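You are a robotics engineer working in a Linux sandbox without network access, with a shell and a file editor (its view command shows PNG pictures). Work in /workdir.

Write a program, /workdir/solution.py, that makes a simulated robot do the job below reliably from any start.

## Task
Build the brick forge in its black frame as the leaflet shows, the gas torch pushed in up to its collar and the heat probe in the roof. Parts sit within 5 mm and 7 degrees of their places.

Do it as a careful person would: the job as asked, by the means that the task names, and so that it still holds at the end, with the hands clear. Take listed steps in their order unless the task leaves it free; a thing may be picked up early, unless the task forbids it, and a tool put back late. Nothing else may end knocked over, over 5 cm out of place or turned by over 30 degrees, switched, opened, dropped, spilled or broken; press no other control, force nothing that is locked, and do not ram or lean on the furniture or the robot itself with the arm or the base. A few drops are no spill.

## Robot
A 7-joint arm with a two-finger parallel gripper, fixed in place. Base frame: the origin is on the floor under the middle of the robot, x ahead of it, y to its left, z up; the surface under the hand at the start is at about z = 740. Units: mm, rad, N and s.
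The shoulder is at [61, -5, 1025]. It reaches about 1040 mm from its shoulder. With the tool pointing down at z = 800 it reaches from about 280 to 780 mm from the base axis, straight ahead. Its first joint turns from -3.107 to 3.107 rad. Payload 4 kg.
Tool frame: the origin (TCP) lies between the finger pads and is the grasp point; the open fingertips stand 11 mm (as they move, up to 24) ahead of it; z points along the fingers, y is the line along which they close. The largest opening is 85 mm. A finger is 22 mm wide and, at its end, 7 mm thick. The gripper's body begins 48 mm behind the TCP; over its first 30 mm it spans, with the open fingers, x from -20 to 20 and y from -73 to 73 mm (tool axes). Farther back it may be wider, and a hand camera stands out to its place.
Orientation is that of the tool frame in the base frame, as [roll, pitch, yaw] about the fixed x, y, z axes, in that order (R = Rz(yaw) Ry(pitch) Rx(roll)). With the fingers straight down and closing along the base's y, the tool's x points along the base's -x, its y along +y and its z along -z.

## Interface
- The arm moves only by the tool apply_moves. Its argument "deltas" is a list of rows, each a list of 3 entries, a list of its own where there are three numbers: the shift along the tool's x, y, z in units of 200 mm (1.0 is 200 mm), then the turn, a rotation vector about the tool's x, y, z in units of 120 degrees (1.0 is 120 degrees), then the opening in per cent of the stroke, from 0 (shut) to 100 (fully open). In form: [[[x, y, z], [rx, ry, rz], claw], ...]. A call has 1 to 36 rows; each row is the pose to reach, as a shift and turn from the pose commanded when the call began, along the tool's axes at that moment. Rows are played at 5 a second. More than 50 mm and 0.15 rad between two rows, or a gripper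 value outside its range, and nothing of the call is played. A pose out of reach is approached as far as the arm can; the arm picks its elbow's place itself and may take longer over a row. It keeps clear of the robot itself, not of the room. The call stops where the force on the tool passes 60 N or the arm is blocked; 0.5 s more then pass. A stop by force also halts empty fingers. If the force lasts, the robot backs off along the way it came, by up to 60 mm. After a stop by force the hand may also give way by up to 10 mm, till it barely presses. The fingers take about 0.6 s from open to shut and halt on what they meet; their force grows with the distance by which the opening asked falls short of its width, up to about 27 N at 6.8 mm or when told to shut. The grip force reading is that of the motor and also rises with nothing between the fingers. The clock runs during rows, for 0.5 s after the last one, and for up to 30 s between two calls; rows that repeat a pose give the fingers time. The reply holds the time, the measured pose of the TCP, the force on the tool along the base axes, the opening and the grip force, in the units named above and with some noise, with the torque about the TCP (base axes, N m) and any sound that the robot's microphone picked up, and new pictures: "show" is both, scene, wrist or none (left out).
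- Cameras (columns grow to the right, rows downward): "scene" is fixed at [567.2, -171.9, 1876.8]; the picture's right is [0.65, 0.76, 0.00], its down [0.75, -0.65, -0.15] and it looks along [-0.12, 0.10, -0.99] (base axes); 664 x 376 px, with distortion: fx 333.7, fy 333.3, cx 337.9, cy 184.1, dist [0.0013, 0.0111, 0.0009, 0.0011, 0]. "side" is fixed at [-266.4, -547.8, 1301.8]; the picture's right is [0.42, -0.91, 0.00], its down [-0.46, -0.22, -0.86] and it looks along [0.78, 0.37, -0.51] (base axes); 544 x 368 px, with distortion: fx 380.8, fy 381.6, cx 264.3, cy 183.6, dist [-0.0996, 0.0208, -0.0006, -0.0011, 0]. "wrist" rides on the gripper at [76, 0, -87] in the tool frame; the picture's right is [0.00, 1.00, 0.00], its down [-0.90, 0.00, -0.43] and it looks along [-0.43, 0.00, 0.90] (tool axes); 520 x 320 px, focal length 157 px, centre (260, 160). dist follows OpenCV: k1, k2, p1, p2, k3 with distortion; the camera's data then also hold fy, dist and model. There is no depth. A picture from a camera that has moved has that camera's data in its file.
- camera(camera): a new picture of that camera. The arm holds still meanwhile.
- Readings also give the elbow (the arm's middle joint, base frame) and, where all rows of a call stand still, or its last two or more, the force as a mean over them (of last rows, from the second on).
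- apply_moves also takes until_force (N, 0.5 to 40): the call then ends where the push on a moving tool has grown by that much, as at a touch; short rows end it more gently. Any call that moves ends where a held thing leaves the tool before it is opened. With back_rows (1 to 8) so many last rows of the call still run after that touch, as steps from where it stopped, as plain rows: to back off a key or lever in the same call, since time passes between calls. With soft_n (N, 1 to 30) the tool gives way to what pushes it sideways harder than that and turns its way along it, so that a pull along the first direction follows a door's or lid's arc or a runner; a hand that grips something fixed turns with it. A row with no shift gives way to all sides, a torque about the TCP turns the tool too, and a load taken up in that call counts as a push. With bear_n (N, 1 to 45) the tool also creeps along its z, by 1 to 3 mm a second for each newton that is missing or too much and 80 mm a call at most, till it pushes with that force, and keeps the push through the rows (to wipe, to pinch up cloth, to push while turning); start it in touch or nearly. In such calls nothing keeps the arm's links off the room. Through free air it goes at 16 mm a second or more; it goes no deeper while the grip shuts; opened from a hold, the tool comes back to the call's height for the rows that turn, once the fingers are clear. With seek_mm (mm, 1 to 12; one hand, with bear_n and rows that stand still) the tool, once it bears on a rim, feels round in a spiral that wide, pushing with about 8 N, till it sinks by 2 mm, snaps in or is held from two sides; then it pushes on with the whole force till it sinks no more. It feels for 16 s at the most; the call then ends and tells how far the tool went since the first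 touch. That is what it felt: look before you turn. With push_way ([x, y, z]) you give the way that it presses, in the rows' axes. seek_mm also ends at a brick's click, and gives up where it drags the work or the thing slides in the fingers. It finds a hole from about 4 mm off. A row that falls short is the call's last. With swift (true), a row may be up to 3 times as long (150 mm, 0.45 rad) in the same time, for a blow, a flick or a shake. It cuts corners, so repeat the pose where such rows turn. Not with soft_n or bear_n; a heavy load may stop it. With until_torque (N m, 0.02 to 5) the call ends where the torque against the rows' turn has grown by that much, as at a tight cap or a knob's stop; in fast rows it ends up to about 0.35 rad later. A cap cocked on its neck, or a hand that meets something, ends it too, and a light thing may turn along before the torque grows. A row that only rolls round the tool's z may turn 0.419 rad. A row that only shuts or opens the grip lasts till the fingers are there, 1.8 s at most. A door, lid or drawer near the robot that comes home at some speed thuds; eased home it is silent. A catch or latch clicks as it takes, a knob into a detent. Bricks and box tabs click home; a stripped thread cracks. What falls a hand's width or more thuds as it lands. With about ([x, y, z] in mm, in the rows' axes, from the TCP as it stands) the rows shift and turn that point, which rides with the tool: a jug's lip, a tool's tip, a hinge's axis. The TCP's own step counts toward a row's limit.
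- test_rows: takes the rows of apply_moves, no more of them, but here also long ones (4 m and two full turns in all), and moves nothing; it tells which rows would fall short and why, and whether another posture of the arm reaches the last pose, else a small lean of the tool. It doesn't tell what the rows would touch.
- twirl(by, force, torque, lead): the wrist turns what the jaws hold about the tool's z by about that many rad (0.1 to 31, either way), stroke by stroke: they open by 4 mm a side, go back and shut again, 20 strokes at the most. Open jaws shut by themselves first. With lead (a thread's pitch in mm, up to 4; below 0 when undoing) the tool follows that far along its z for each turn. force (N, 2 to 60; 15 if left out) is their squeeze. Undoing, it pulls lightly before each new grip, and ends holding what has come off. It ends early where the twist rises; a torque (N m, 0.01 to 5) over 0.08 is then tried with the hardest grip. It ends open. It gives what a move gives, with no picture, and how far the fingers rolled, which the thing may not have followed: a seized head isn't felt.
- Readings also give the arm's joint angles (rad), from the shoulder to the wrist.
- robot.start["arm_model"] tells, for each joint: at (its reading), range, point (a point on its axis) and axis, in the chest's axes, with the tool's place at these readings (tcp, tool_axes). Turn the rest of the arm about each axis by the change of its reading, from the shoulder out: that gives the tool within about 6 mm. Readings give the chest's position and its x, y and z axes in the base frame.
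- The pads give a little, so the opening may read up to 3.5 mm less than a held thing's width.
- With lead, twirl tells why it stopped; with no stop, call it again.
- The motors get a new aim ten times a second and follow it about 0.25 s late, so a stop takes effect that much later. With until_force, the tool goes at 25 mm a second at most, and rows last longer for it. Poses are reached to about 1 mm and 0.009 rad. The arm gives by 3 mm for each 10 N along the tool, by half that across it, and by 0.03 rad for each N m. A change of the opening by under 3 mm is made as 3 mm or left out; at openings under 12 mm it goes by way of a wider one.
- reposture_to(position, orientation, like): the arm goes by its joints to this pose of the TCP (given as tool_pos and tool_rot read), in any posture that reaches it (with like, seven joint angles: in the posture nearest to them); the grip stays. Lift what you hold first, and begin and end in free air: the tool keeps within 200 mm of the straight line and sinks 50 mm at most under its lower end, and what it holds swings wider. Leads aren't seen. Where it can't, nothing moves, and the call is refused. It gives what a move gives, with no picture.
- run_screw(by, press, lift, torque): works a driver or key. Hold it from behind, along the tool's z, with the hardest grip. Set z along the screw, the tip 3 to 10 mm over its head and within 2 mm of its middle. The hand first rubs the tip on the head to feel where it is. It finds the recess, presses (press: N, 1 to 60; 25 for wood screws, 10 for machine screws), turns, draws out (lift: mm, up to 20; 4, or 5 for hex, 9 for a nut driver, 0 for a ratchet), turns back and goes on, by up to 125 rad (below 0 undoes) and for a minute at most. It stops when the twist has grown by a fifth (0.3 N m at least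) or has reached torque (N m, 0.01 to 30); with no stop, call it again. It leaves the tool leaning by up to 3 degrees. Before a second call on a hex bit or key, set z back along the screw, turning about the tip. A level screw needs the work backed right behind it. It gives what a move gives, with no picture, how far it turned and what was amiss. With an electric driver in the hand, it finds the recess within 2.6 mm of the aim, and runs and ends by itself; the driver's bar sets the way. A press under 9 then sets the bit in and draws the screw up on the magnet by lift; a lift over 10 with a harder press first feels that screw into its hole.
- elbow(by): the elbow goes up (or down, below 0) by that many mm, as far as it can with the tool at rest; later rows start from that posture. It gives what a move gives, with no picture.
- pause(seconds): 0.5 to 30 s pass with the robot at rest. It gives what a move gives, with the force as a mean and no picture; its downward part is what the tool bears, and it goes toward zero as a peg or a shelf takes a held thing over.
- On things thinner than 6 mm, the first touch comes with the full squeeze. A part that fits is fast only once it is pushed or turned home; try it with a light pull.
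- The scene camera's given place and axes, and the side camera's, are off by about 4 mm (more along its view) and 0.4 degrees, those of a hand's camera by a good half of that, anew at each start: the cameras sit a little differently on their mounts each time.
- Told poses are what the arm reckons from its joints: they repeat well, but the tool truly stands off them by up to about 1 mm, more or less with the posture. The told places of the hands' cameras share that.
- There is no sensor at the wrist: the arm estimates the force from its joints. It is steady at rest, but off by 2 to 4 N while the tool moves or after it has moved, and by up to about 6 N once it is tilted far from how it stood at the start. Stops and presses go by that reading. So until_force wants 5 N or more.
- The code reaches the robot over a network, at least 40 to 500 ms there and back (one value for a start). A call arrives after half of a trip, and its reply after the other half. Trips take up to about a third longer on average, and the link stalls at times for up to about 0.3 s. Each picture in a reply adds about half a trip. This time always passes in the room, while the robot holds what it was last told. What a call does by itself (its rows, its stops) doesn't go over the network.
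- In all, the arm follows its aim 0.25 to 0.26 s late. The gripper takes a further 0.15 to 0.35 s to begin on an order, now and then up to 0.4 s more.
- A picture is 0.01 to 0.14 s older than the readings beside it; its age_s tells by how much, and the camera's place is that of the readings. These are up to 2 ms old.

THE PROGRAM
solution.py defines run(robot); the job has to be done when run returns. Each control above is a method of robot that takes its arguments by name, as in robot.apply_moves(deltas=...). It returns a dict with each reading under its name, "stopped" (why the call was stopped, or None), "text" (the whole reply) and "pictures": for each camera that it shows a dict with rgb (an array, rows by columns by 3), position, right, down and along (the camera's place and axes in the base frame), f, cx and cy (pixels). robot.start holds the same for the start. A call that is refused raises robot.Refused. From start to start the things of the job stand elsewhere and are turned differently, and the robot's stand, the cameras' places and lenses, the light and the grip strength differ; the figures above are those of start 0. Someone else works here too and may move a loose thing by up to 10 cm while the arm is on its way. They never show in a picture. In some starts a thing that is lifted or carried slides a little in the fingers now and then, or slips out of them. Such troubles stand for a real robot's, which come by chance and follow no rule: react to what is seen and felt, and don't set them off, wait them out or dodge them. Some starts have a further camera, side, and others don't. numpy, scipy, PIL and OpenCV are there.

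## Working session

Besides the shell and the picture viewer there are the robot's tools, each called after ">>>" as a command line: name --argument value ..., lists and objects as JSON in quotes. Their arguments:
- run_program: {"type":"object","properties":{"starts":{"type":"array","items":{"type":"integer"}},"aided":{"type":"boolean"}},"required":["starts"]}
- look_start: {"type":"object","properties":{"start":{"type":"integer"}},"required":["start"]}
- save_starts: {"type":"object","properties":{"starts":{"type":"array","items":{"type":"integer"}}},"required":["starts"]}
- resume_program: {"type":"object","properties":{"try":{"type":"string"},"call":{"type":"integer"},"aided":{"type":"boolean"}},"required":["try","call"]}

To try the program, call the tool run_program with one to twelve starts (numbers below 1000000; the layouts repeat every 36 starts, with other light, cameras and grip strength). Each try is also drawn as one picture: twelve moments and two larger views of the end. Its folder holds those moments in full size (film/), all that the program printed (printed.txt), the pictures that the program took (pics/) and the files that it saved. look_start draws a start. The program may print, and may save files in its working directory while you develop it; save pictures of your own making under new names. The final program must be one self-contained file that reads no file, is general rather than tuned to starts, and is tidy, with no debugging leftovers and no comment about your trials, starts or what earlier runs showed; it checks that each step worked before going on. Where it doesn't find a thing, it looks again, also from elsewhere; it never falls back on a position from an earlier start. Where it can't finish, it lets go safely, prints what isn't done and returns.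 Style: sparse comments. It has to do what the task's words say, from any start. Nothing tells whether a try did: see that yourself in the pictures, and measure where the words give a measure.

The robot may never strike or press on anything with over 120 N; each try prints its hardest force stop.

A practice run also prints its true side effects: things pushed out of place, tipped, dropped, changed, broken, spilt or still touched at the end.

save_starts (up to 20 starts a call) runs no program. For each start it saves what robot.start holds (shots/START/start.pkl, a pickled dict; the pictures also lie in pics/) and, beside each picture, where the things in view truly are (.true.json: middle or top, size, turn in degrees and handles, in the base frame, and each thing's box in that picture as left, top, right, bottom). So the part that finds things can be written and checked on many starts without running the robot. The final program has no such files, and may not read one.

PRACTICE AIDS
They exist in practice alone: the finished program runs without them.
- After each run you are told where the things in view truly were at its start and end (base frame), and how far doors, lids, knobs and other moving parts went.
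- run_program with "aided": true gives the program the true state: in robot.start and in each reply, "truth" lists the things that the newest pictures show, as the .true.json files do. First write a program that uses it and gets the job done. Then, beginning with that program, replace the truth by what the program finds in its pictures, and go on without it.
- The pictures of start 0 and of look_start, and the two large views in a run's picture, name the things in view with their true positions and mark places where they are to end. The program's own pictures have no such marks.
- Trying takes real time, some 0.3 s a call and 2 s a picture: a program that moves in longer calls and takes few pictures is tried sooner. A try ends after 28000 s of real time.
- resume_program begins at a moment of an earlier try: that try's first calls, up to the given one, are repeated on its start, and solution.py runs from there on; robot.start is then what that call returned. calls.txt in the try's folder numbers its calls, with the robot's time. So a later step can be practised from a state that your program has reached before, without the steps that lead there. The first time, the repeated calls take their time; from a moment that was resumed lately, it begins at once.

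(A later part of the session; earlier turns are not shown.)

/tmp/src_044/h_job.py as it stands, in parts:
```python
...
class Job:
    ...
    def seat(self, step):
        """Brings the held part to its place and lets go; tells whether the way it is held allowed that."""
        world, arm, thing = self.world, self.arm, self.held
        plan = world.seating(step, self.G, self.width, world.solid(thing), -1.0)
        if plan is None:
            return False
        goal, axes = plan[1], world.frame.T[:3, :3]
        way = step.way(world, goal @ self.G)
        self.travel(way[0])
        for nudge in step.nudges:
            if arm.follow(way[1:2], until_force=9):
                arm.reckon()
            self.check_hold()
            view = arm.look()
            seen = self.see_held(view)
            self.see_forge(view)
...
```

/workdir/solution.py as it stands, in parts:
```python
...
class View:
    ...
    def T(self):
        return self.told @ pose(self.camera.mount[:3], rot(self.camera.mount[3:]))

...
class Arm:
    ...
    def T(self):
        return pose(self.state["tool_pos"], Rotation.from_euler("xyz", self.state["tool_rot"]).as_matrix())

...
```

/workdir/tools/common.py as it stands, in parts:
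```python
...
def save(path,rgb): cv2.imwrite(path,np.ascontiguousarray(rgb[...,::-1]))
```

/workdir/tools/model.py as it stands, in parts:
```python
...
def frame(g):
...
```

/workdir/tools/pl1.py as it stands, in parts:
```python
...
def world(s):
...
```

```bash
cd /workdir; python3 - <<'E'
p='src/h_job.py'; s=open(p).read()
old="""        if plan is None:
            return False
        goal, axes = plan[1], world.frame.T[:3, :3]
"""
new="""        if plan is None or arm.opening > self.width + 1.2:  # wider than the part: it is cocked between the pads
            return False
        goal, axes = plan[1], world.frame.T[:3, :3]
"""
assert s.count(old)==1
open(p,'w').write(s.replace(old,new))
E
./build.sh final; awk 'length>120' solution.py; wc solution.py; grep -n "open(\|pickle\|truth\|import " solution.py; python3 -m pyflakes solution.py 2>&1 | head; sed -n 1,345p solution.py
```

```text
  2032  13308 103650 solution.py
2:import collections
3:import functools
4:import itertools
6:import cv2
7:import numpy as np
8:from scipy import ndimage
9:from scipy.spatial.transform import Rotation
python3.13: No module named pyflakes
"""Builds the brick forge: hearth, walls, back, roof, torch, probe, doors. Units: mm, rad, N."""
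import collections
import functools
import itertools

import cv2
import numpy as np
from scipy import ndimage
from scipy.spatial.transform import Rotation

TABLE = 740.0
EX, EY, EZ = np.eye(3)


class Trouble(Exception):
    """A step did not go as planned."""


# ---------------------------------------------------------------- geometry

def unit(v):
    v = np.asarray(v, float)
    return v / np.maximum(np.linalg.norm(v, axis=-1, keepdims=True), 1e-9)


def rot(v):
    return cv2.Rodrigues(np.asarray(v, float))[0]


def rotvec(R):
    return Rotation.from_matrix(R).as_rotvec()


def pose(t=(0, 0, 0), R=None):
    T = np.eye(4)
    T[:3, 3] = t
    if R is not None:
        T[:3, :3] = R
    return T


def flat(x, y, yaw, z=0.0):
    return pose((x, y, TABLE + z), rot(EZ * yaw))


def inv(T):
    return pose(-T[:3, :3].T @ T[:3, 3], T[:3, :3].T)


def apply(T, P):
    return np.asarray(P, float) @ T[:3, :3].T + T[:3, 3]


def shifted(T, d):
    return pose(T[:3, 3] + d, T[:3, :3])


def turned(T, w, about=None):
    about = T[:3, 3] if about is None else about
    R = rot(w)
    return pose(about + R @ (T[:3, 3] - about), R @ T[:3, :3])


def facing(t, z, x):
    """The pose at t whose z axis is z and whose x axis is as near to x as can be."""
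    z = unit(z)
    x = unit(x - z * np.dot(x, z))
    return pose(t, np.column_stack([x, np.cross(z, x), z]))


def heading(angle):
    return np.array([np.cos(angle), np.sin(angle), 0.0])


def azimuth(v):
    return np.arctan2(v[1], v[0])


def apart(A, B):
    return np.linalg.norm(A[:3, 3] - B[:3, 3]), np.linalg.norm(rotvec(A[:3, :3].T @ B[:3, :3]))


def between(A, B, step=35.0, turn=0.12):
    far, angle = apart(A, B)
    n = max(1, int(np.ceil(max(far / step, angle / turn))))
    w = rotvec(B[:3, :3] @ A[:3, :3].T)
    return [shifted(turned(A, w * f), (B[:3, 3] - A[:3, 3]) * f) for f in np.arange(1, n + 1) / n]


def through(A, poses, step=35.0):
    return [T for a, b in zip([A, *poses], poses) for T in between(a, b, step)]


class Boxes:
    """A set of oriented boxes: centres, half sizes and axes."""

    def __init__(self, c, h, R=None):
        self.c = np.asarray(c, float).reshape(-1, 3)
        self.h = np.asarray(h, float).reshape(-1, 3)
        self.R = np.tile(np.eye(3), (len(self.c), 1, 1)) if R is None else np.asarray(R, float).reshape(-1, 3, 3)

    @staticmethod
    def spans(rows):
        s = np.asarray(rows, float).reshape(-1, 3, 2)
        return Boxes(s.mean(2), np.abs(s[..., 1] - s[..., 0]) / 2)

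    @staticmethod
    def join(sets):
        sets = list(sets) + [Boxes([], [])]
        return Boxes(*(np.concatenate([getattr(s, k) for s in sets]) for k in "chR"))

    def at(self, T):
        return Boxes(apply(T, self.c), self.h, T[:3, :3] @ self.R)

    def along(self, poses):
        return Boxes.join(self.at(T) for T in poses)

    def grown(self, d):
        return Boxes(self.c, np.maximum(self.h + d, 0.01), self.R)

    def pick(self, keep):
        return Boxes(self.c[keep], self.h[keep], self.R[keep])

    def corners(self):
        signs = np.array(list(itertools.product((-1, 1), repeat=3)))
        return self.c[:, None] + (signs * self.h[:, None]) @ self.R.transpose(0, 2, 1)

    def distance(self, P):
        local = (np.asarray(P, float).reshape(-1, 3) - self.c[:, None]) @ self.R
        return np.linalg.norm(np.maximum(np.abs(local) - self.h[:, None], 0), axis=2).min(0, initial=1e9)

    def entry(self, eye, P):
        """How far along the way from the eye to each point, as a share of it, the first box begins."""
        o = (eye - self.c[:, None]) @ self.R
        d = (P - eye) @ self.R
        d = np.where(np.abs(d) < 1e-9, 1e-9, d)
        a, b = (-self.h[:, None] - o) / d, (self.h[:, None] - o) / d
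        enter, leave = np.minimum(a, b).max(2), np.maximum(a, b).min(2)
        return np.where((enter < leave) & (leave > 0), enter, np.inf).min(0, initial=np.inf)

    def hide(self, eye, P):
        return self.entry(eye, P) < 1

    def gap(self, other, enough=25.0):
        """A lower bound of the distance to the other set, by separating axes; below 0 they overlap."""
        d = other.c[None] - self.c[:, None]
        reach = np.einsum("nij,nj->ni", np.abs(self.R), self.h)[:, None] \
            + np.einsum("nij,nj->ni", np.abs(other.R), other.h)[None]
        i, j = np.nonzero((np.abs(d) - reach).max(2) < enough)
        if not len(i):
            return enough
        A, B = self.R[i].transpose(0, 2, 1), other.R[j].transpose(0, 2, 1)
        cross = np.cross(A[:, :, None], B[:, None]).reshape(-1, 9, 3)
        size = np.linalg.norm(cross, axis=2, keepdims=True)
        axes = np.concatenate([A, B, np.where(size > 1e-3, cross / np.maximum(size, 1e-3), A[:, :1])], 1)
        span = np.abs(axes @ self.R[i]) @ self.h[i][..., None] + np.abs(axes @ other.R[j]) @ other.h[j][..., None]
        return min(enough, (np.abs(axes @ d[i, j][..., None]) - span).max(1).min())


def box_edges(boxes, step=4.0):
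    """Points along the convex edges of a union of boxes, with their direction and the normals of both faces."""
    rows = []
    for c, h, R in zip(boxes.c, boxes.h, boxes.R):
        for k in range(3):
            i, j = (k + 1) % 3, (k + 2) % 3
            n = int(2 * (h[k] - 1.5) / step)
            for si, sj, s in itertools.product((-1, 1), (-1, 1), (np.arange(n + 1) - n / 2) * step):
                if h[k] >= 3:
                    p = c + R[:, k] * s + si * h[i] * R[:, i] + sj * h[j] * R[:, j]
                    rows.append([p, R[:, k], si * R[:, i], sj * R[:, j]])
    P, D, N1, N2 = np.array(rows).transpose(1, 0, 2)
    convex = (boxes.distance(P + 0.6 * N1 - 0.3 * N2) > 0) & (boxes.distance(P + 0.6 * N2 - 0.3 * N1) > 0)
    return P[convex], D[convex], N1[convex], N2[convex]


# ---------------------------------------------------------------- shapes

class Shape:
    """A rigid shape made of boxes, or one turned about its x axis and given as (x, radius) pairs."""

    def __init__(self, name, boxes=None, profile=None, colour=None, marks=(), rests=(), outline_only=False):
        self.name, self.colour, self.marks, self.rests, self.outline_only = name, colour, marks, rests, outline_only
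        self.profile = None if profile is None else np.array(profile, float)
        self.is_round = profile is not None
        self.chamfer = 1.5 if rests else 0.0
        if profile is None:
            self.boxes = boxes
            self.edges = box_edges(boxes)
            return
        spans = []
        for (a, ra), (b, rb) in zip(profile, profile[1:]):
            cuts = np.linspace(0, 1, 2 + int(abs(rb - ra) // 4))
            for f, g in zip(cuts, cuts[1:]) if b > a else ():
                r = max(ra + f * (rb - ra), ra + g * (rb - ra))
                spans.append((a + f * (b - a), a + g * (b - a), -r, r, -r, r))
        square = Boxes.spans(spans)
        slim = Boxes(square.c, square.h * [1, 0.97, 0.5])
        self.boxes = Boxes.join(slim.at(pose(R=rot(EX * k * np.pi / 4))) for k in range(4))

    def inside(self, P):
        x, r = self.profile.T
        return np.hypot(P[..., 1], P[..., 2]) < np.interp(P[..., 0], x + 1e-6 * np.arange(len(x)), r, 0, 0) - 0.25

    def end_on(self, eye):
        """Whether the eye looks along a long shape, so that its end hides the rest."""
        if self.is_round:
            return unit(eye - EX * self.profile[0, 0] * 0.8)[0] < -0.92
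        half = self.boxes.h[0]
        return half.max() > 50 and np.delete(np.abs(eye) - half, half.argmax()).max() < 20

    def hides(self, eye, P):
        if not self.is_round:
            return self.boxes.grown(-0.15).hide(eye, P)
        steps = np.r_[0.7:10:0.7, 10:90:2.0]
        return self.inside(P[:, None] + unit(eye - P)[:, None] * steps[:, None]).any(1)

    def contour(self, eye, up):
        """The edge points that an eye, given in the shape's axes, sees; their directions and outward normals."""
        if not self.is_round:
            P, D, N1, N2 = self.edges
            a, b = ((unit(eye - P) * N).sum(1) for N in (N1, N2))
            keep = (np.maximum(a, b) > 0.05) & ((a * b < 0) | (not self.outline_only))
            # A chamfer shows its outer rim in the outline, and its shaded rim between two faces.
            share = np.where(a * b < 0, np.abs(a) > np.abs(b), 0.5 + (N1 - N2) @ up / 2).clip(0, 1)[:, None]
            cut, N = self.chamfer * (share * N1 + (1 - share) * N2), N1 + N2
        else:
            P, D, N = self.round_contour(eye)
            keep, cut = np.ones(len(P), bool), 0
        keep[keep] = ~self.hides(eye, P[keep])
        P, D, N = (P - cut)[keep], D[keep], N[keep]
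        across = unit(np.cross(D, eye - P))
        N = across * np.sign((across * N).sum(1, keepdims=True))
        if self.outline_only:
            keep = ~self.boxes.hide(eye, eye + 3 * (P + 2.0 * N - eye))
            P, D, N = P[keep], D[keep], N[keep]
        return P, D, N

    def round_contour(self, eye):
        rows = []
        off, bearing = max(np.hypot(eye[1], eye[2]), 1e-6), np.arctan2(eye[2], eye[1])
        for (a, ra), (b, rb) in zip(self.profile, self.profile[1:]):
            if b - a >= 4:
                slope, n = (rb - ra) / (b - a), int((b - a) // 3)
                for x in a + (np.arange(n) + 0.5) * (b - a) / n:
                    r = ra + slope * (x - a)
                    c = (r + slope * (eye[0] - x)) / off
                    for phi in (bearing + np.arccos(c), bearing - np.arccos(c)) if abs(c) < 1 else ():
                        out = np.array([0, np.cos(phi), np.sin(phi)])
                        rows.append([EX * x + r * out, unit(EX + slope * out), out - slope * EX])
        for before, (x, r), after in zip(self.profile, self.profile[1:], self.profile[2:]):
            u, v = unit((x, r) - before), unit(after - (x, r))
            if u[0] * v[1] - u[1] * v[0] < -0.3:
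                for phi in np.linspace(0, 2 * np.pi, max(8, int(2 * r)), endpoint=False):
                    out = np.array([0, np.cos(phi), np.sin(phi)])
                    p, n1, n2 = EX * x + r * out, u[0] * out - u[1] * EX, v[0] * out - v[1] * EX
                    if np.dot(eye - p, n1) * np.dot(eye - p, n2) < 0:
                        rows.append([p, np.cross(EX, out), n1 + n2])
        return np.array(rows).reshape(-1, 3, 3).transpose(1, 0, 2)


def brick(name, size, colour):
    half = np.array(size) / 2
    turns = [rot(w * np.pi / 2) for w in (0 * EX, EX, EY, 2 * EX, -EX, -EY)]
    rests = [pose(EZ * (np.abs(R[2]) @ half), R) for R in turns]
    return Shape(name, Boxes([0, 0, 0], half), colour=colour, rests=rests)


def mirrored(rows):
    return [r for x0, x1, y0, y1, z0, z1 in rows for r in ((x0, x1, y0, y1, z0, z1), (x0, x1, -y1, -y0, z0, z1))]


EYE = (76, 0, -87)


def fingertip(opening):
    """How far the fingertips stand ahead of the TCP."""
    return np.sqrt(57.3 ** 2 - (opening / 2 - 5.5) ** 2) - 32.9


@functools.lru_cache(maxsize=None)
def hand(opening, camera=True):
    """The gripper, its camera and the wrist in the tool frame."""
    h, tip = opening / 2, fingertip(opening)
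    root, joint = np.array([0, 13.2, -77.5]), np.array([0, h + 7.5, tip - 44.5])
    crank = np.array([0, 30.6, -83.5]) + rot(EX * (0.7 - np.arcsin((h - 5.5) / 57.3))) @ [0, 31.5, -3.75]
    heel = joint + [0, 18, -6.5]
    links = [(root, joint, 19.5, 6), (crank, heel, 13.5, 5.5), (heel, joint + [0, 0, 8], 13.5, 5.5),
             (crank, np.array([0, 30.6, -83.5]), 12, 7)]
    side = Boxes.join([Boxes((a + b) / 2, [wide, thick, np.linalg.norm(b - a) / 2 + 0.7 * thick],
                             facing(a, b - a, EX)[:3, :3]) for a, b, wide, thick in links]
                      + [Boxes.spans([(-11, 11, h, h + 7.5, tip - 20, tip), (-11, 11, h, h + 9, tip - 38, tip - 20)])])
    body = [(-37, 37, -20, 20, -90, -65.5), (-35, 35, -40, 40, -105, -72)]
    if camera:
        body += [(-38, 38, -44, 44, -150, -88), (36, 98, -23, 23, -125, -76), (-47, 47, -47, 47, -330, -145),
                 (30, 85, -48, 48, -205, -145)]
    return Boxes.join([side, side.at(pose(R=rot(EZ * np.pi))), Boxes.spans(body)])


class Thing:
    def __init__(self, shape, T):
        self.shape, self.T, self.name = shape, T, shape.name
        self.hole = np.zeros(2)

    @property
    def boxes(self):
        return self.shape.boxes.at(self.T)

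    @property
    def at(self):
        return self.T[:3, 3]


# The frame's axes: x toward its back, y away from the torch rest, origin on the table under the chamber's middle.
FLOOR, LEDGE, RIM, POST = 14.0, 19.5, 27.0, 110.0
CRADLED = 36.0
FRAME = Shape("frame", Boxes.spans(mirrored([
    (-117, 80, 61.5, 64.5, 0, RIM), (-77, 77, 28.3, 62, 0, LEDGE), (-115, -79, 16.5, 19.5, 0, 23.5),
    (63.5, 80, 61.5, 64.5, 0, POST), (77, 80, 49, 64.5, 0, POST),
    (-80, -63.5, 61.5, 64.5, 0, POST), (-80, -77, 49, 64.5, 0, POST)]) + [
    (-117, 80, -64.5, 64.5, 0, FLOOR), (77, 80, -64.5, 64.5, 0, 50), (-80, -77, -64.5, 64.5, 0, 23.5),
    (-117, -114, -64.5, 64.5, 0, RIM), (-20, 20, -185, 90, 0, 4.5), (-18, 18, -152, -144, 0, 47),
    (-18, -11.3, -152, -144, 0, 63), (11.3, 18, -152, -144, 0, 63)]), colour="iron", outline_only=True)
HOLDER = Shape("probe stand", Boxes.spans([(-18, 18, -18, 18, 0, 70), (-12, 12, -40, 40, 0, 3)]), colour="wood")
CRADLE = Shape("torch stand", Boxes.spans(mirrored([
    (-17, 17, 36, 44, 0, 25), (-17, -12, 36, 44, 0, 44), (12, 17, 36, 44, 0, 44)]) + [(-17, 17, -44, 44, 0, 6)]),
    colour="wood")
LEAFLET = Shape("leaflet", Boxes([0, 0, 151], [1, 210, 151]).at(pose(R=rot(EY * 0.506))), outline_only=True)

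HEARTH = brick("hearth slab", (152, 55, 22), "slate")
WALL = brick("wall brick", (152, 32, 76), "sand")
BACK = brick("back brick", (32, 54, 59.5), "sand")
ROOF = brick("roof brick", (48, 121, 32), "sand")
CROWN = brick("drilled roof brick", (52, 121, 52), "pink")
DOOR = brick("door brick", (32, 40, 82), "red")
# Both point along +x. Marks: a colour, where along the axis and how far beside it, and its weight.
TORCH = Shape("gas torch", profile=[
    (-90, 0), (-90, 4.8), (-75, 4.8), (-75, 7.5), (-68.5, 7.5), (-68.5, 20.5), (-61.2, 20.5), (-42, 10.5), (54, 10.5),
    (54, 16.6), (59.5, 16.6), (59.5, 12.5), (89, 12.5), (90, 11.5), (90, 0)], marks=[
    ("steel", (66, 75, 84), 0, 0.45), ("iron", range(-64, 50, 8), 0, 0.4), ("brass", (-85, -78), 0, 0.25),
    ("iron", range(-35, 50, 12), 22, -0.2)], rests=[pose(EZ * 18.7, rot(EY * 0.029))])
PROBE = Shape("heat probe", profile=[
    (-44.5, 0), (-44.5, 12), (-42, 14), (-26.5, 14), (-26.5, 9), (-19.5, 9), (-19.5, 5), (39.8, 5), (44.5, 1.5),
    (44.5, 0)], marks=[("yellow", (-39, -31), 0, 0.5), ("steel", range(-12, 40, 7), 0, 0.5)],
    rests=[pose(EZ * 10.4, rot(EY * 0.135))])
PARTS = {WALL: 2, CROWN: 1, ROOF: 2, HEARTH: 1, DOOR: 2, BACK: 1, PROBE: 1, TORCH: 1}
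```

>>> run_program --starts '[3600,3601,3602,3603,3604,3605,3606,3607,3608,3609,3610,3611]' --aided false

```text
start 3600: the program ran to its end; ended at 634 s after 348 calls; force stops 0; side effects: none; picture: runs/045_start3600/film.png
truly, at the start (base frame, mm): hearth slab middle [733.0, -150.0, 751.0], turned 93.0 degrees; plain wall brick middle [535.0, -14.0, 778.0], turned -84.0 degrees; drilled wall brick middle [739.0, 125.0, 778.0], turned 141.0 degrees; back brick middle [416.0, -110.0, 770.0], turned 17.0 degrees; roof brick middle [789.0, 25.0, 756.0], turned 55.0 degrees; door brick middle [248.0, -266.0, 781.0], turned 133.0 degrees; roof brick middle [198.0, -391.0, 756.0], turned -123.0 degrees; door brick middle [309.0, -223.0, 781.0], turned -25.0 degrees; drilled roof brick middle [426.0, -471.0, 766.0], turned -108.0 degrees; gas torch middle [389.0, -312.0, 759.0], turned 78.0 degrees; heat probe middle [662.0, -235.0, 750.0], turned 154.0 degrees
truly, at the end (base frame, mm): hearth slab middle [555.0, -188.0, 765.0], turned 45.0 degrees; plain wall brick middle [588.0, -155.0, 798.0], turned 45.0 degrees; drilled wall brick middle [523.0, -220.0, 798.0], turned -135.0 degrees; back brick middle [598.0, -231.0, 806.0], turned 45.0 degrees; roof brick middle [592.0, -225.0, 852.0], turned 45.0 degrees; door brick middle [458.0, -148.0, 795.0], turned 45.0 degrees; roof brick middle [518.0, -150.0, 852.0], turned -135.0 degrees; door brick middle [515.0, -91.0, 795.0], turned -135.0 degrees; drilled roof brick middle [555.0, -188.0, 862.0], turned -135.0 degrees; gas torch middle [469.0, -273.0, 798.0], turned -135.0 degrees; heat probe middle [555.0, -189.0, 868.0], turned 80.0 degrees; leaflet middle [748.0,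 -473.0, 873.0], turned -136.0 degrees
the forge is built

start 3601: the program ran to its end; ended at 896 s after 484 calls; force stops 0; side effects: none; picture: runs/045_start3601/film.png
truly, at the start (base frame, mm): hearth slab middle [392.0, 302.0, 751.0], turned -84.0 degrees; plain wall brick middle [676.0, 150.0, 778.0], turned 172.0 degrees; drilled wall brick middle [642.0, 517.0, 778.0], turned 58.0 degrees; back brick middle [365.0, -68.0, 770.0], turned -166.0 degrees; roof brick middle [440.0, 482.0, 756.0], turned 52.0 degrees; door brick middle [338.0, 194.0, 781.0], turned -91.0 degrees; roof brick middle [555.0, -249.0, 756.0], turned 90.0 degrees; door brick middle [452.0, 28.0, 781.0], turned -126.0 degrees; drilled roof brick middle [622.0, -100.0, 766.0], turned -27.0 degrees; gas torch middle [495.0, -165.0, 776.0], turned -90.0 degrees; heat probe middle [689.0, -219.0, 750.0], turned 19.0 degrees
truly, at the end (base frame, mm): hearth slab middle [526.0, 161.0, 765.0], turned 90.0 degrees; plain wall brick middle [526.0, 206.0, 798.0], turned -90.0 degrees; drilled wall brick middle [526.0, 117.0, 798.0], turned -90.0 degrees; back brick middle [586.0, 163.0, 806.0], turned -90.0 degrees; roof brick middle [578.0, 161.0, 852.0], turned -90.0 degrees; door brick middle [427.0, 200.0, 795.0], turned 90.0 degrees; roof brick middle [473.0, 161.0, 852.0], turned 90.0 degrees; door brick middle [428.0, 120.0, 795.0], turned 90.0 degrees; drilled roof brick middle [526.0, 161.0, 862.0], turned 90.0 degrees; gas torch middle [526.0, 41.0, 798.0], turned -90.0 degrees; heat probe middle [526.0, 160.0, 868.0], turned 121.0 degrees; leaflet middle [829.0, 107.0, 873.0], turned -90.0 degrees
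drilled roof brick: something new lies near the drilled roof brick
gas torch: the gas torch has slipped out of the fingers
gas torch: the gas torch has slipped out of the fingers
the forge is built

start 3602: the program ran to its end; ended at 815 s after 459 calls; force stops 0; side effects: none; picture: runs/045_start3602/film.png
truly, at the start (base frame, mm): hearth slab middle [377.0, 134.0, 751.0], turned -3.0 degrees; plain wall brick middle [445.0, 354.0, 778.0], turned -178.0 degrees; drilled wall brick middle [559.0, 372.0, 778.0], turned 72.0 degrees; back brick middle [485.0, 229.0, 770.0], turned -119.0 degrees; roof brick middle [614.0, 512.0, 756.0], turned 87.0 degrees; door brick middle [643.0, 220.0, 781.0], turned -115.0 degrees; roof brick middle [440.0, -263.0, 756.0], turned -45.0 degrees; door brick middle [660.0, -172.0, 781.0], turned -142.0 degrees; drilled roof brick middle [687.0, -304.0, 766.0], turned 175.0 degrees; gas torch middle [545.0, -215.0, 776.0], turned -90.0 degrees; heat probe middle [721.0, 12.0, 750.0], turned -170.0 degrees
truly, at the end (base frame, mm): hearth slab middle [576.0, 110.0, 765.0], turned 90.0 degrees; plain wall brick middle [575.0, 155.0, 798.0], turned -90.0 degrees; drilled wall brick middle [575.0, 65.0, 798.0], turned 90.0 degrees; back brick middle [636.0, 111.0, 806.0], turned 90.0 degrees; roof brick middle [628.0, 111.0, 852.0], turned 90.0 degrees; door brick middle [479.0, 151.0, 795.0], turned -90.0 degrees; roof brick middle [523.0, 111.0, 852.0], turned -90.0 degrees; door brick middle [479.0, 70.0, 795.0], turned -90.0 degrees; drilled roof brick middle [575.0, 110.0, 862.0], turned 90.0 degrees; gas torch middle [575.0, -12.0, 798.0], turned -90.0 degrees; heat probe middle [575.0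, 111.0, 868.0], turned 124.0 degrees; leaflet middle [887.0, 59.0, 873.0], turned -89.0 degrees
hearth slab: the hearth slab is not between the fingers as it should be
back roof brick: the roof brick has slipped out of the fingers
heat probe: the heat probe has slipped out of the fingers
the forge is built

start 3603: the program ran to its end; ended at 954 s after 416 calls; force stops 0; side effects: none; picture: runs/045_start3603/film.png
truly, at the start (base frame, mm): hearth slab middle [554.0, 402.0, 751.0], turned -69.0 degrees; plain wall brick middle [731.0, 499.0, 778.0], turned 26.0 degrees; drilled wall brick middle [608.0, 556.0, 778.0], turned 2.0 degrees; back brick middle [701.0, 350.0, 770.0], turned 132.0 degrees; roof brick middle [468.0, 568.0, 756.0], turned -135.0 degrees; door brick middle [382.0, -68.0, 781.0], turned 143.0 degrees; roof brick middle [486.0, -205.0, 756.0], turned 124.0 degrees; door brick middle [538.0, 140.0, 781.0], turned -92.0 degrees; drilled roof brick middle [616.0, -3.0, 766.0], turned -25.0 degrees; gas torch middle [753.0, 130.0, 759.0], turned 82.0 degrees; heat probe middle [682.0, 175.0, 750.0], turned 31.0 degrees
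truly, at the end (base frame, mm): hearth slab middle [576.0, 260.0, 765.0], turned -90.0 degrees; plain wall brick middle [575.0, 306.0, 798.0], turned -90.0 degrees; drilled wall brick middle [575.0, 215.0, 798.0], turned 90.0 degrees; back brick middle [635.0, 260.0, 806.0], turned -90.0 degrees; roof brick middle [628.0, 260.0, 852.0], turned 90.0 degrees; door brick middle [479.0, 301.0, 795.0], turned -90.0 degrees; roof brick middle [523.0, 261.0, 852.0], turned -90.0 degrees; door brick middle [478.0, 219.0, 795.0], turned 90.0 degrees; drilled roof brick middle [575.0, 259.0, 862.0], turned -90.0 degrees; gas torch middle [575.0, 139.0, 798.0], turned -90.0 degrees; heat probe middle [576.0, 260.0, 868.0], turned 135.0 degrees
back roof brick: the fingers met something on their way to the roof brick
the gas torch is out of its place
the forge is built

start 3604: the program ran to its end; ended at 734 s after 408 calls; force stops 0; side effects: none; picture: runs/045_start3604/film.png
truly, at the start (base frame, mm): hearth slab middle [681.0, 116.0, 751.0], turned -4.0 degrees; plain wall brick middle [447.0, 470.0, 778.0], turned 65.0 degrees; drilled wall brick middle [521.0, 257.0, 778.0], turned -122.0 degrees; back brick middle [333.0, 132.0, 770.0], turned -55.0 degrees; roof brick middle [358.0, 266.0, 756.0], turned -21.0 degrees; door brick middle [349.0, -168.0, 781.0], turned -48.0 degrees; roof brick middle [384.0, -355.0, 756.0], turned 75.0 degrees; door brick middle [354.0, 26.0, 781.0], turned 148.0 degrees; drilled roof brick middle [676.0, -177.0, 766.0], turned -108.0 degrees; gas torch middle [477.0, -93.0, 761.0], turned 37.0 degrees; heat probe middle [487.0, 167.0, 750.0], turned -96.0 degrees
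truly, at the end (base frame, mm): hearth slab middle [526.0, 60.0, 765.0], turned 90.0 degrees; plain wall brick middle [526.0, 105.0, 798.0], turned 90.0 degrees; drilled wall brick middle [526.0, 16.0, 798.0], turned -90.0 degrees; back brick middle [586.0, 60.0, 806.0], turned 90.0 degrees; roof brick middle [578.0, 61.0, 852.0], turned -90.0 degrees; door brick middle [428.0, 19.0, 795.0], turned 90.0 degrees; roof brick middle [473.0, 61.0, 852.0], turned -90.0 degrees; door brick middle [429.0, 100.0, 795.0], turned -90.0 degrees; drilled roof brick middle [526.0, 60.0, 862.0], turned -90.0 degrees; gas torch middle [525.0, -60.0, 798.0], turned -90.0 degrees; heat probe middle [526.0, 60.0, 868.0], turned -9.0 degrees; leaflet middle [847.0, 83.0, 873.0], turned -94.0 degrees
back brick: the back brick has slipped out of the fingers
gas torch: the gas torch has slipped out of the fingers
the forge is built

start 3605: the program ran to its end; ended at 1372 s after 633 calls; force stops 0; side effects: none; picture: runs/045_start3605/film.png
truly, at the start (base frame, mm): hearth slab middle [304.0, 58.0, 751.0], turned 19.0 degrees; plain wall brick middle [515.0, 507.0, 778.0], turned 97.0 degrees; drilled wall brick middle [479.0, 322.0, 778.0], turned -75.0 degrees; back brick middle [603.0, 235.0, 770.0], turned -17.0 degrees; roof brick middle [341.0, 481.0, 756.0], turned 69.0 degrees; door brick middle [595.0, 169.0, 781.0], turned 25.0 degrees; roof brick middle [325.0, -304.0, 756.0], turned 18.0 degrees; door brick middle [290.0, -180.0, 781.0], turned 68.0 degrees; drilled roof brick middle [334.0, -72.0, 766.0], turned -4.0 degrees; gas torch middle [445.0, -215.0, 776.0], turned -90.0 degrees; heat probe middle [580.0, -193.0, 750.0],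 turned 48.0 degrees
truly, at the end (base frame, mm): hearth slab middle [476.0, 111.0, 765.0], turned 90.0 degrees; plain wall brick middle [475.0, 156.0, 798.0], turned -90.0 degrees; drilled wall brick middle [475.0, 66.0, 798.0], turned 90.0 degrees; back brick middle [536.0, 109.0, 806.0], turned -90.0 degrees; roof brick middle [528.0, 111.0, 852.0], turned 90.0 degrees; door brick middle [379.0, 151.0, 795.0], turned 90.0 degrees; roof brick middle [422.0, 111.0, 852.0], turned 90.0 degrees; door brick middle [379.0, 70.0, 795.0], turned 90.0 degrees; drilled roof brick middle [475.0, 111.0, 862.0], turned -90.0 degrees; gas torch middle [475.0, -11.0, 798.0], turned -90.0 degrees; heat probe middle [474.0, 112.0, 868.0], turned 159.0 degrees; leaflet middle [777.0, 148.0, 873.0], turned -93.0 degrees
drilled wall: the wall brick has slipped out of the fingers
front roof brick: something new lies near the roof brick
heat probe: the heat probe has slipped out of the fingers
left door: the door brick has slipped out of the fingers
right door: the door brick has slipped out of the fingers
the forge is built

start 3606: the program ran to its end; ended at 690 s after 358 calls; force stops 0; side effects: none; picture: runs/045_start3606/film.png
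truly, at the start (base frame, mm): hearth slab middle [214.0, 725.0, 751.0], turned -65.0 degrees; plain wall brick middle [413.0, 575.0, 778.0], turned -13.0 degrees; drilled wall brick middle [304.0, 659.0, 778.0], turned -27.0 degrees; back brick middle [370.0, 189.0, 770.0], turned -37.0 degrees; roof brick middle [216.0, 505.0, 756.0], turned -85.0 degrees; door brick middle [268.0, 357.0, 781.0], turned 92.0 degrees; roof brick middle [667.0, -74.0, 756.0], turned -148.0 degrees; door brick middle [481.0, 59.0, 781.0], turned 1.0 degrees; drilled roof brick middle [605.0, 419.0, 766.0], turned 119.0 degrees; gas torch middle [679.0, 92.0, 776.0], turned -45.0 degrees; heat probe middle [504.0, 164.0, 750.0], turned -71.0 degrees; leaflet middle [728.0, 543.0, 873.0], turned -47.0 degrees
truly, at the end (base frame, mm): hearth slab middle [471.0, 344.0, 765.0], turned 135.0 degrees; plain wall brick middle [439.0, 376.0, 798.0], turned -45.0 degrees; drilled wall brick middle [503.0, 311.0, 798.0], turned -45.0 degrees; back brick middle [513.0, 387.0, 806.0], turned -45.0 degrees; roof brick middle [507.0, 381.0, 852.0], turned -45.0 degrees; door brick middle [373.0, 304.0, 795.0], turned -45.0 degrees; roof brick middle [433.0, 306.0, 852.0], turned 135.0 degrees; door brick middle [430.0, 247.0, 795.0], turned 135.0 degrees; drilled roof brick middle [471.0, 343.0, 862.0], turned 135.0 degrees; gas torch middle [557.0, 257.0, 798.0], turned -45.0 degrees; heat probe middle [471.0, 344.0, 868.0], turned -177.0 degrees; leaflet middle [728.0, 543.0, 873.0], turned -47.0 degrees
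the forge is built

start 3607: the program ran to its end; ended at 581 s after 337 calls; force stops 0; side effects: none; picture: runs/045_start3607/film.png
truly, at the start (base frame, mm): hearth slab middle [441.0, 545.0, 751.0], turned -92.0 degrees; plain wall brick middle [230.0, 430.0, 778.0], turned 125.0 degrees; drilled wall brick middle [318.0, 712.0, 778.0], turned -155.0 degrees; back brick middle [287.0, 366.0, 770.0], turned 151.0 degrees; roof brick middle [156.0, 591.0, 756.0], turned 40.0 degrees; door brick middle [407.0, 148.0, 781.0], turned 97.0 degrees; roof brick middle [582.0, 30.0, 756.0], turned -10.0 degrees; door brick middle [732.0, 30.0, 781.0], turned -132.0 degrees; drilled roof brick middle [762.0, 134.0, 766.0], turned 107.0 degrees; gas torch middle [302.0, 263.0, 759.0], turned 133.0 degrees; heat probe middle [514.0, 133.0, 750.0], turned -48.0 degrees
truly, at the end (base frame, mm): hearth slab middle [471.0, 344.0, 765.0], turned -45.0 degrees; plain wall brick middle [439.0, 376.0, 798.0], turned 135.0 degrees; drilled wall brick middle [503.0, 311.0, 798.0], turned -45.0 degrees; back brick middle [513.0, 386.0, 806.0], turned -45.0 degrees; roof brick middle [433.0, 306.0, 852.0], turned -45.0 degrees; door brick middle [374.0, 303.0, 795.0], turned 135.0 degrees; roof brick middle [507.0, 381.0, 852.0], turned -45.0 degrees; door brick middle [430.0, 247.0, 795.0], turned -45.0 degrees; drilled roof brick middle [470.0, 344.0, 862.0], turned 135.0 degrees; gas torch middle [556.0, 257.0, 798.0], turned -45.0 degrees; heat probe middle [471.0, 344.0, 868.0], turned -3.0 degrees; leaflet middle [678.0, 578.0, 873.0], turned -46.0 degrees
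the forge is built

start 3608: the program ran to its end; ended at 756 s after 415 calls; force stops 0; side effects: none; picture: runs/045_start3608/film.png
truly, at the start (base frame, mm): hearth slab middle [622.0, 257.0, 751.0], turned 25.0 degrees; plain wall brick middle [609.0, 532.0, 778.0], turned -108.0 degrees; drilled wall brick middle [471.0, 442.0, 778.0], turned 94.0 degrees; back brick middle [404.0, 533.0, 770.0], turned -101.0 degrees; roof brick middle [324.0, 610.0, 756.0], turned -109.0 degrees; door brick middle [617.0, 76.0, 781.0], turned 141.0 degrees; roof brick middle [345.0, 155.0, 756.0], turned 141.0 degrees; door brick middle [302.0, 395.0, 781.0], turned 173.0 degrees; drilled roof brick middle [579.0, -112.0, 766.0], turned 151.0 degrees; gas torch middle [467.0, 4.0, 759.0], turned -172.0 degrees; heat probe middle [434.0, -120.0, 750.0], turned 122.0 degrees
truly, at the end (base frame, mm): hearth slab middle [476.0, 311.0, 765.0], turned -90.0 degrees; plain wall brick middle [474.0, 355.0, 798.0], turned -90.0 degrees; drilled wall brick middle [476.0, 265.0, 798.0], turned 90.0 degrees; back brick middle [536.0, 311.0, 806.0], turned -90.0 degrees; roof brick middle [422.0, 311.0, 852.0], turned -90.0 degrees; door brick middle [379.0, 269.0, 795.0], turned -90.0 degrees; roof brick middle [528.0, 311.0, 852.0], turned -90.0 degrees; door brick middle [378.0, 350.0, 795.0], turned -90.0 degrees; drilled roof brick middle [476.0, 311.0, 862.0], turned 90.0 degrees; gas torch middle [475.0, 189.0, 798.0], turned -90.0 degrees; heat probe middle [476.0, 311.0, 868.0], turned 57.0 degrees; leaflet middle [797.0, 265.0, 873.0], turned -91.0 degrees
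back brick: the back brick has slipped out of the fingers
the forge is built

start 3609: the program ran to its end; ended at 843 s after 445 calls; force stops 0; side effects: none; picture: runs/045_start3609/film.png
truly, at the start (base frame, mm): hearth slab middle [602.0, 383.0, 751.0], turned -92.0 degrees; plain wall brick middle [645.0, 496.0, 778.0], turned -114.0 degrees; drilled wall brick middle [594.0, 620.0, 778.0], turned -67.0 degrees; back brick middle [713.0, 225.0, 770.0], turned -163.0 degrees; roof brick middle [404.0, 422.0, 756.0], turned -82.0 degrees; door brick middle [405.0, 46.0, 781.0], turned 93.0 degrees; roof brick middle [423.0, -190.0, 756.0], turned 44.0 degrees; door brick middle [478.0, 330.0, 781.0], turned 153.0 degrees; drilled roof brick middle [728.0, 146.0, 766.0], turned -175.0 degrees; gas torch middle [548.0, 26.0, 759.0], turned -4.0 degrees; heat probe middle [498.0, 82.0, 750.0], turned 19.0 degrees
truly, at the end (base frame, mm): hearth slab middle [575.0, 211.0, 765.0], turned -90.0 degrees; plain wall brick middle [575.0, 255.0, 798.0], turned 90.0 degrees; drilled wall brick middle [575.0, 165.0, 798.0], turned 90.0 degrees; back brick middle [636.0, 210.0, 806.0], turned 90.0 degrees; roof brick middle [628.0, 210.0, 852.0], turned 90.0 degrees; door brick middle [478.0, 170.0, 795.0], turned -90.0 degrees; roof brick middle [523.0, 210.0, 852.0], turned 90.0 degrees; door brick middle [478.0, 252.0, 795.0], turned -89.0 degrees; drilled roof brick middle [575.0, 210.0, 862.0], turned 90.0 degrees; gas torch middle [574.0, 89.0, 798.0], turned -90.0 degrees; heat probe middle [574.0, 211.0, 868.0], turned 106.0 degrees
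hearth slab: the fingers met something on their way to the hearth slab
heat probe: the heat probe has slipped out of the fingers
the forge is built

start 3610: the program ran to its end; ended at 852 s after 440 calls; force stops 0; side effects: none; picture: runs/045_start3610/film.png
truly, at the start (base frame, mm): hearth slab middle [405.0, 267.0, 751.0], turned 98.0 degrees; plain wall brick middle [595.0, 257.0, 778.0], turned -57.0 degrees; drilled wall brick middle [524.0, 388.0, 778.0], turned 78.0 degrees; back brick middle [628.0, 155.0, 770.0], turned 4.0 degrees; roof brick middle [359.0, 499.0, 756.0], turned -56.0 degrees; door brick middle [287.0, 114.0, 781.0], turned -163.0 degrees; roof brick middle [350.0, -344.0, 756.0], turned 31.0 degrees; door brick middle [284.0, -175.0, 781.0], turned -144.0 degrees; drilled roof brick middle [537.0, -317.0, 766.0], turned 111.0 degrees; gas torch middle [392.0, -31.0, 759.0], turned 135.0 degrees; heat probe middle [464.0, -210.0, 754.0], turned -80.0 degrees
truly, at the end (base frame, mm): hearth slab middle [476.0, 111.0, 765.0], turned -90.0 degrees; plain wall brick middle [476.0, 156.0, 798.0], turned -90.0 degrees; drilled wall brick middle [476.0, 65.0, 798.0], turned 90.0 degrees; back brick middle [536.0, 111.0, 806.0], turned -90.0 degrees; roof brick middle [528.0, 111.0, 852.0], turned -90.0 degrees; door brick middle [379.0, 152.0, 795.0], turned -90.0 degrees; roof brick middle [422.0, 111.0, 852.0], turned -90.0 degrees; door brick middle [379.0, 70.0, 795.0], turned 90.0 degrees; drilled roof brick middle [475.0, 111.0, 862.0], turned 90.0 degrees; gas torch middle [475.0, -11.0, 798.0], turned -91.0 degrees; heat probe middle [476.0, 110.0, 868.0], turned -12.0 degrees; leaflet middle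 [792.0, 26.0, 873.0], turned -87.0 degrees
drilled wall: the wall brick has slipped out of the fingers
the forge is built

start 3611: the program ran to its end; ended at 781 s after 371 calls; force stops 0; side effects: none; picture: runs/045_start3611/film.png
truly, at the start (base frame, mm): hearth slab middle [404.0, 208.0, 751.0], turned 19.0 degrees; plain wall brick middle [673.0, 288.0, 778.0], turned -34.0 degrees; drilled wall brick middle [670.0, 426.0, 778.0], turned 80.0 degrees; back brick middle [391.0, 74.0, 770.0], turned 163.0 degrees; roof brick middle [486.0, 377.0, 756.0], turned -93.0 degrees; door brick middle [655.0, -131.0, 781.0], turned 58.0 degrees; roof brick middle [391.0, -285.0, 756.0], turned -108.0 degrees; door brick middle [736.0, -156.0, 781.0], turned 150.0 degrees; drilled roof brick middle [725.0, 74.0, 766.0], turned -87.0 degrees; gas torch middle [491.0, -229.0, 759.0], turned -79.0 degrees; heat probe middle [740.0, -42.0, 750.0], turned -57.0 degrees
truly, at the end (base frame, mm): hearth slab middle [576.0, 111.0, 765.0], turned 90.0 degrees; plain wall brick middle [576.0, 156.0, 798.0], turned 90.0 degrees; drilled wall brick middle [576.0, 65.0, 798.0], turned 90.0 degrees; back brick middle [636.0, 111.0, 806.0], turned 90.0 degrees; roof brick middle [628.0, 111.0, 852.0], turned 90.0 degrees; door brick middle [479.0, 151.0, 795.0], turned 90.0 degrees; roof brick middle [522.0, 111.0, 852.0], turned 90.0 degrees; door brick middle [479.0, 70.0, 795.0], turned 90.0 degrees; drilled roof brick middle [574.0, 110.0, 862.0], turned -90.0 degrees; gas torch middle [575.0, -12.0, 798.0], turned -90.0 degrees; heat probe middle [575.0, 110.0, 868.0], turned 127.0 degrees; leaflet middle [890.0, 83.0, 873.0], turned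 -90.0 degrees
right door: something new lies near the door brick
the forge is built
```

View /workdir/runs/045_start3603/film.png

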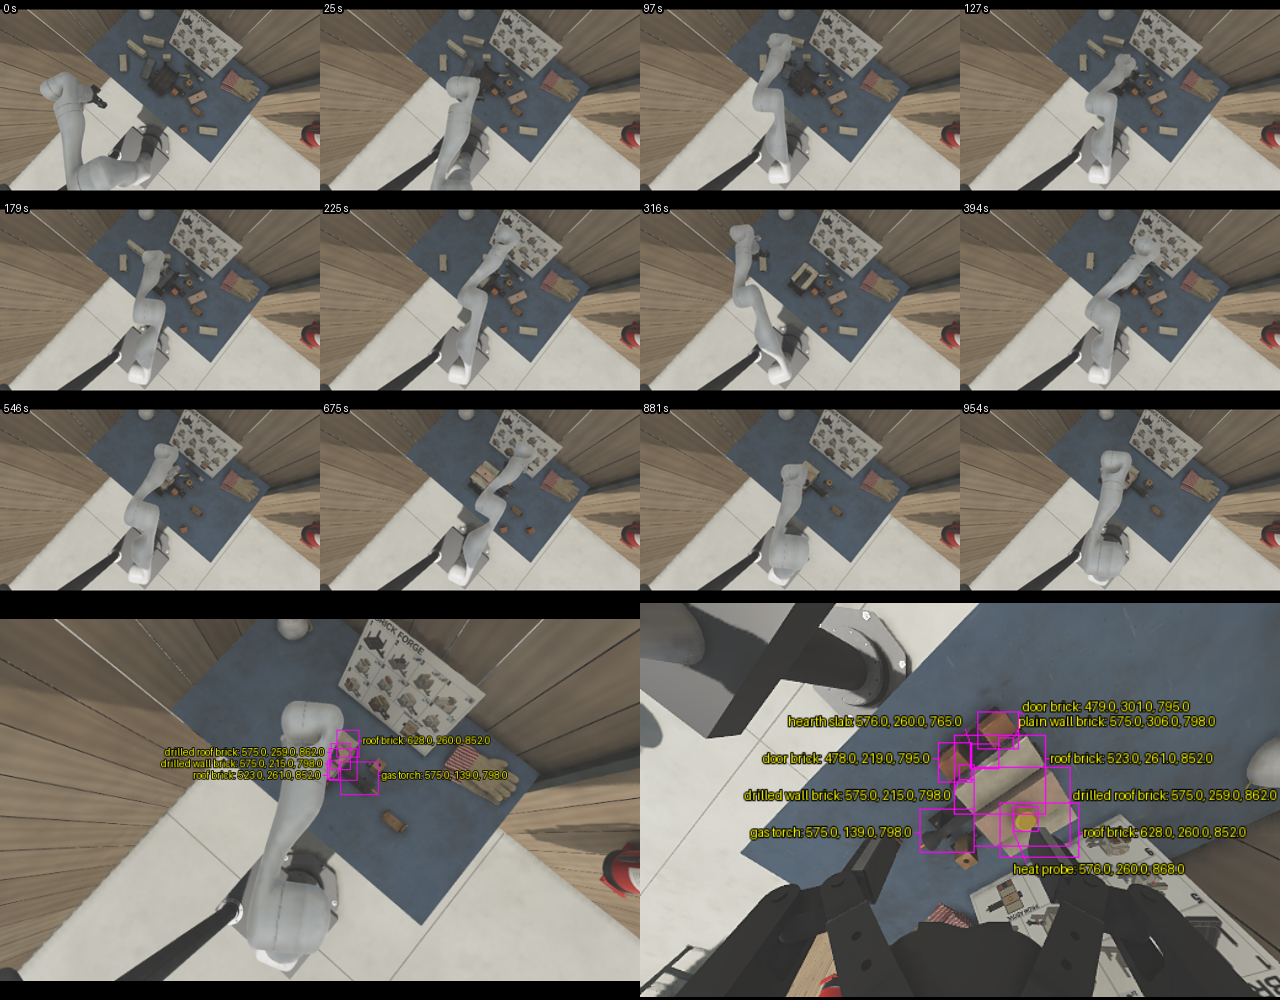

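```bash
cd /workdir/runs; ls 045_start3603 045_start3603/film | head -40; ls 045_start3603/pics | wc -l; cat 045_start3603/printed.txt; tail -130 045_start3603/calls.txt | cut -c1-150 | head -10
```

```text
045_start3603:
calls.txt
film
film.png
pics
printed.txt
solution.py

045_start3603/film:
00_0s.png
01_25s.png
02_97s.png
03_127s.png
04_179s.png
05_225s.png
06_316s.png
07_394s.png
08_546s.png
09_675s.png
10_881s.png
11_954s.png
198
back roof brick: the fingers met something on their way to the roof brick
the gas torch is out of its place
the forge is built
287 667.3 s apply_moves
288 670.0 s apply_moves
289 671.5 s pause
290 672.0 s camera
291 675.3 s apply_moves
292 680.1 s apply_moves
293 681.7 s apply_moves
294 683.2 s pause
295 683.6 s camera
296 687.2 s apply_moves
```

```bash
cd /workdir/runs/045_start3603; tail -62 calls.txt | awk '{printf "%s:%s:%s ", $1,$2,substr($4,1,3)}'; echo; ls pics | grep png | tail -18 | tr '\n' ' '; python3 - <<'E'
from PIL import Image, ImageDraw
import glob
f=sorted(glob.glob('pics/*wrist.png'))[-16:]
W=Image.new('RGB',(4*390,4*240))
for i,p in enumerate(f):
    im=Image.open(p).convert('RGB').resize((390,240)); ImageDraw.Draw(im).text((4,4),p[5:],fill=(255,255,0)); W.paste(im,(i%4*390,i//4*240))
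W.save('/tmp/s.png')
E
```

```text
355:818.9:cam 356:820.8:app 357:822.5:app 358:824.0:pau 359:824.5:cam 360:829.9:app 361:832.8:app 362:834.3:pau 363:834.8:cam 364:839.3:app 365:842.1:app 366:844.2:app 367:845.6:pau 368:846.1:cam 369:849.2:app 370:850.7:pau 371:851.2:cam 372:855.2:app 373:858.6:app 374:860.3:elb 375:864.5:app 376:866.0:pau 377:866.4:cam 378:869.8:app 379:871.4:pau 380:871.8:cam 381:874.0:app 382:875.7:app 383:877.2:pau 384:877.6:cam 385:881.4:app 386:884.4:app 387:887.5:app 388:890.4:app 389:892.5:elb 390:894.1:pau 391:894.6:cam 392:897.9:app 393:900.7:app 394:902.2:pau 395:902.7:cam 396:906.0:app 397:908.4:elb 398:911.2:app 399:912.7:pau 400:913.2:cam 401:919.0:app 402:922.2:app 403:925.4:app 404:927.7:elb 405:929.2:pau 406:929.7:cam 407:933.0:app 408:935.7:app 409:937.3:pau 410:937.8:cam 411:941.1:app 412:943.3:elb 413:946.1:app 414:947.6:pau 415:948.1:cam 416:953.5:app 
383_wrist.png 390_wrist.png 393_wrist.png 399_wrist.png 402_wrist.png 406_wrist.png 411_wrist.png 416_wrist.png 419_wrist.png 425_wrist.png 428_wrist.png 432_wrist.png 440_wrist.png 444_wrist.png 449_wrist.png 456_wrist.png 460_wrist.png 465_wrist.png 
```

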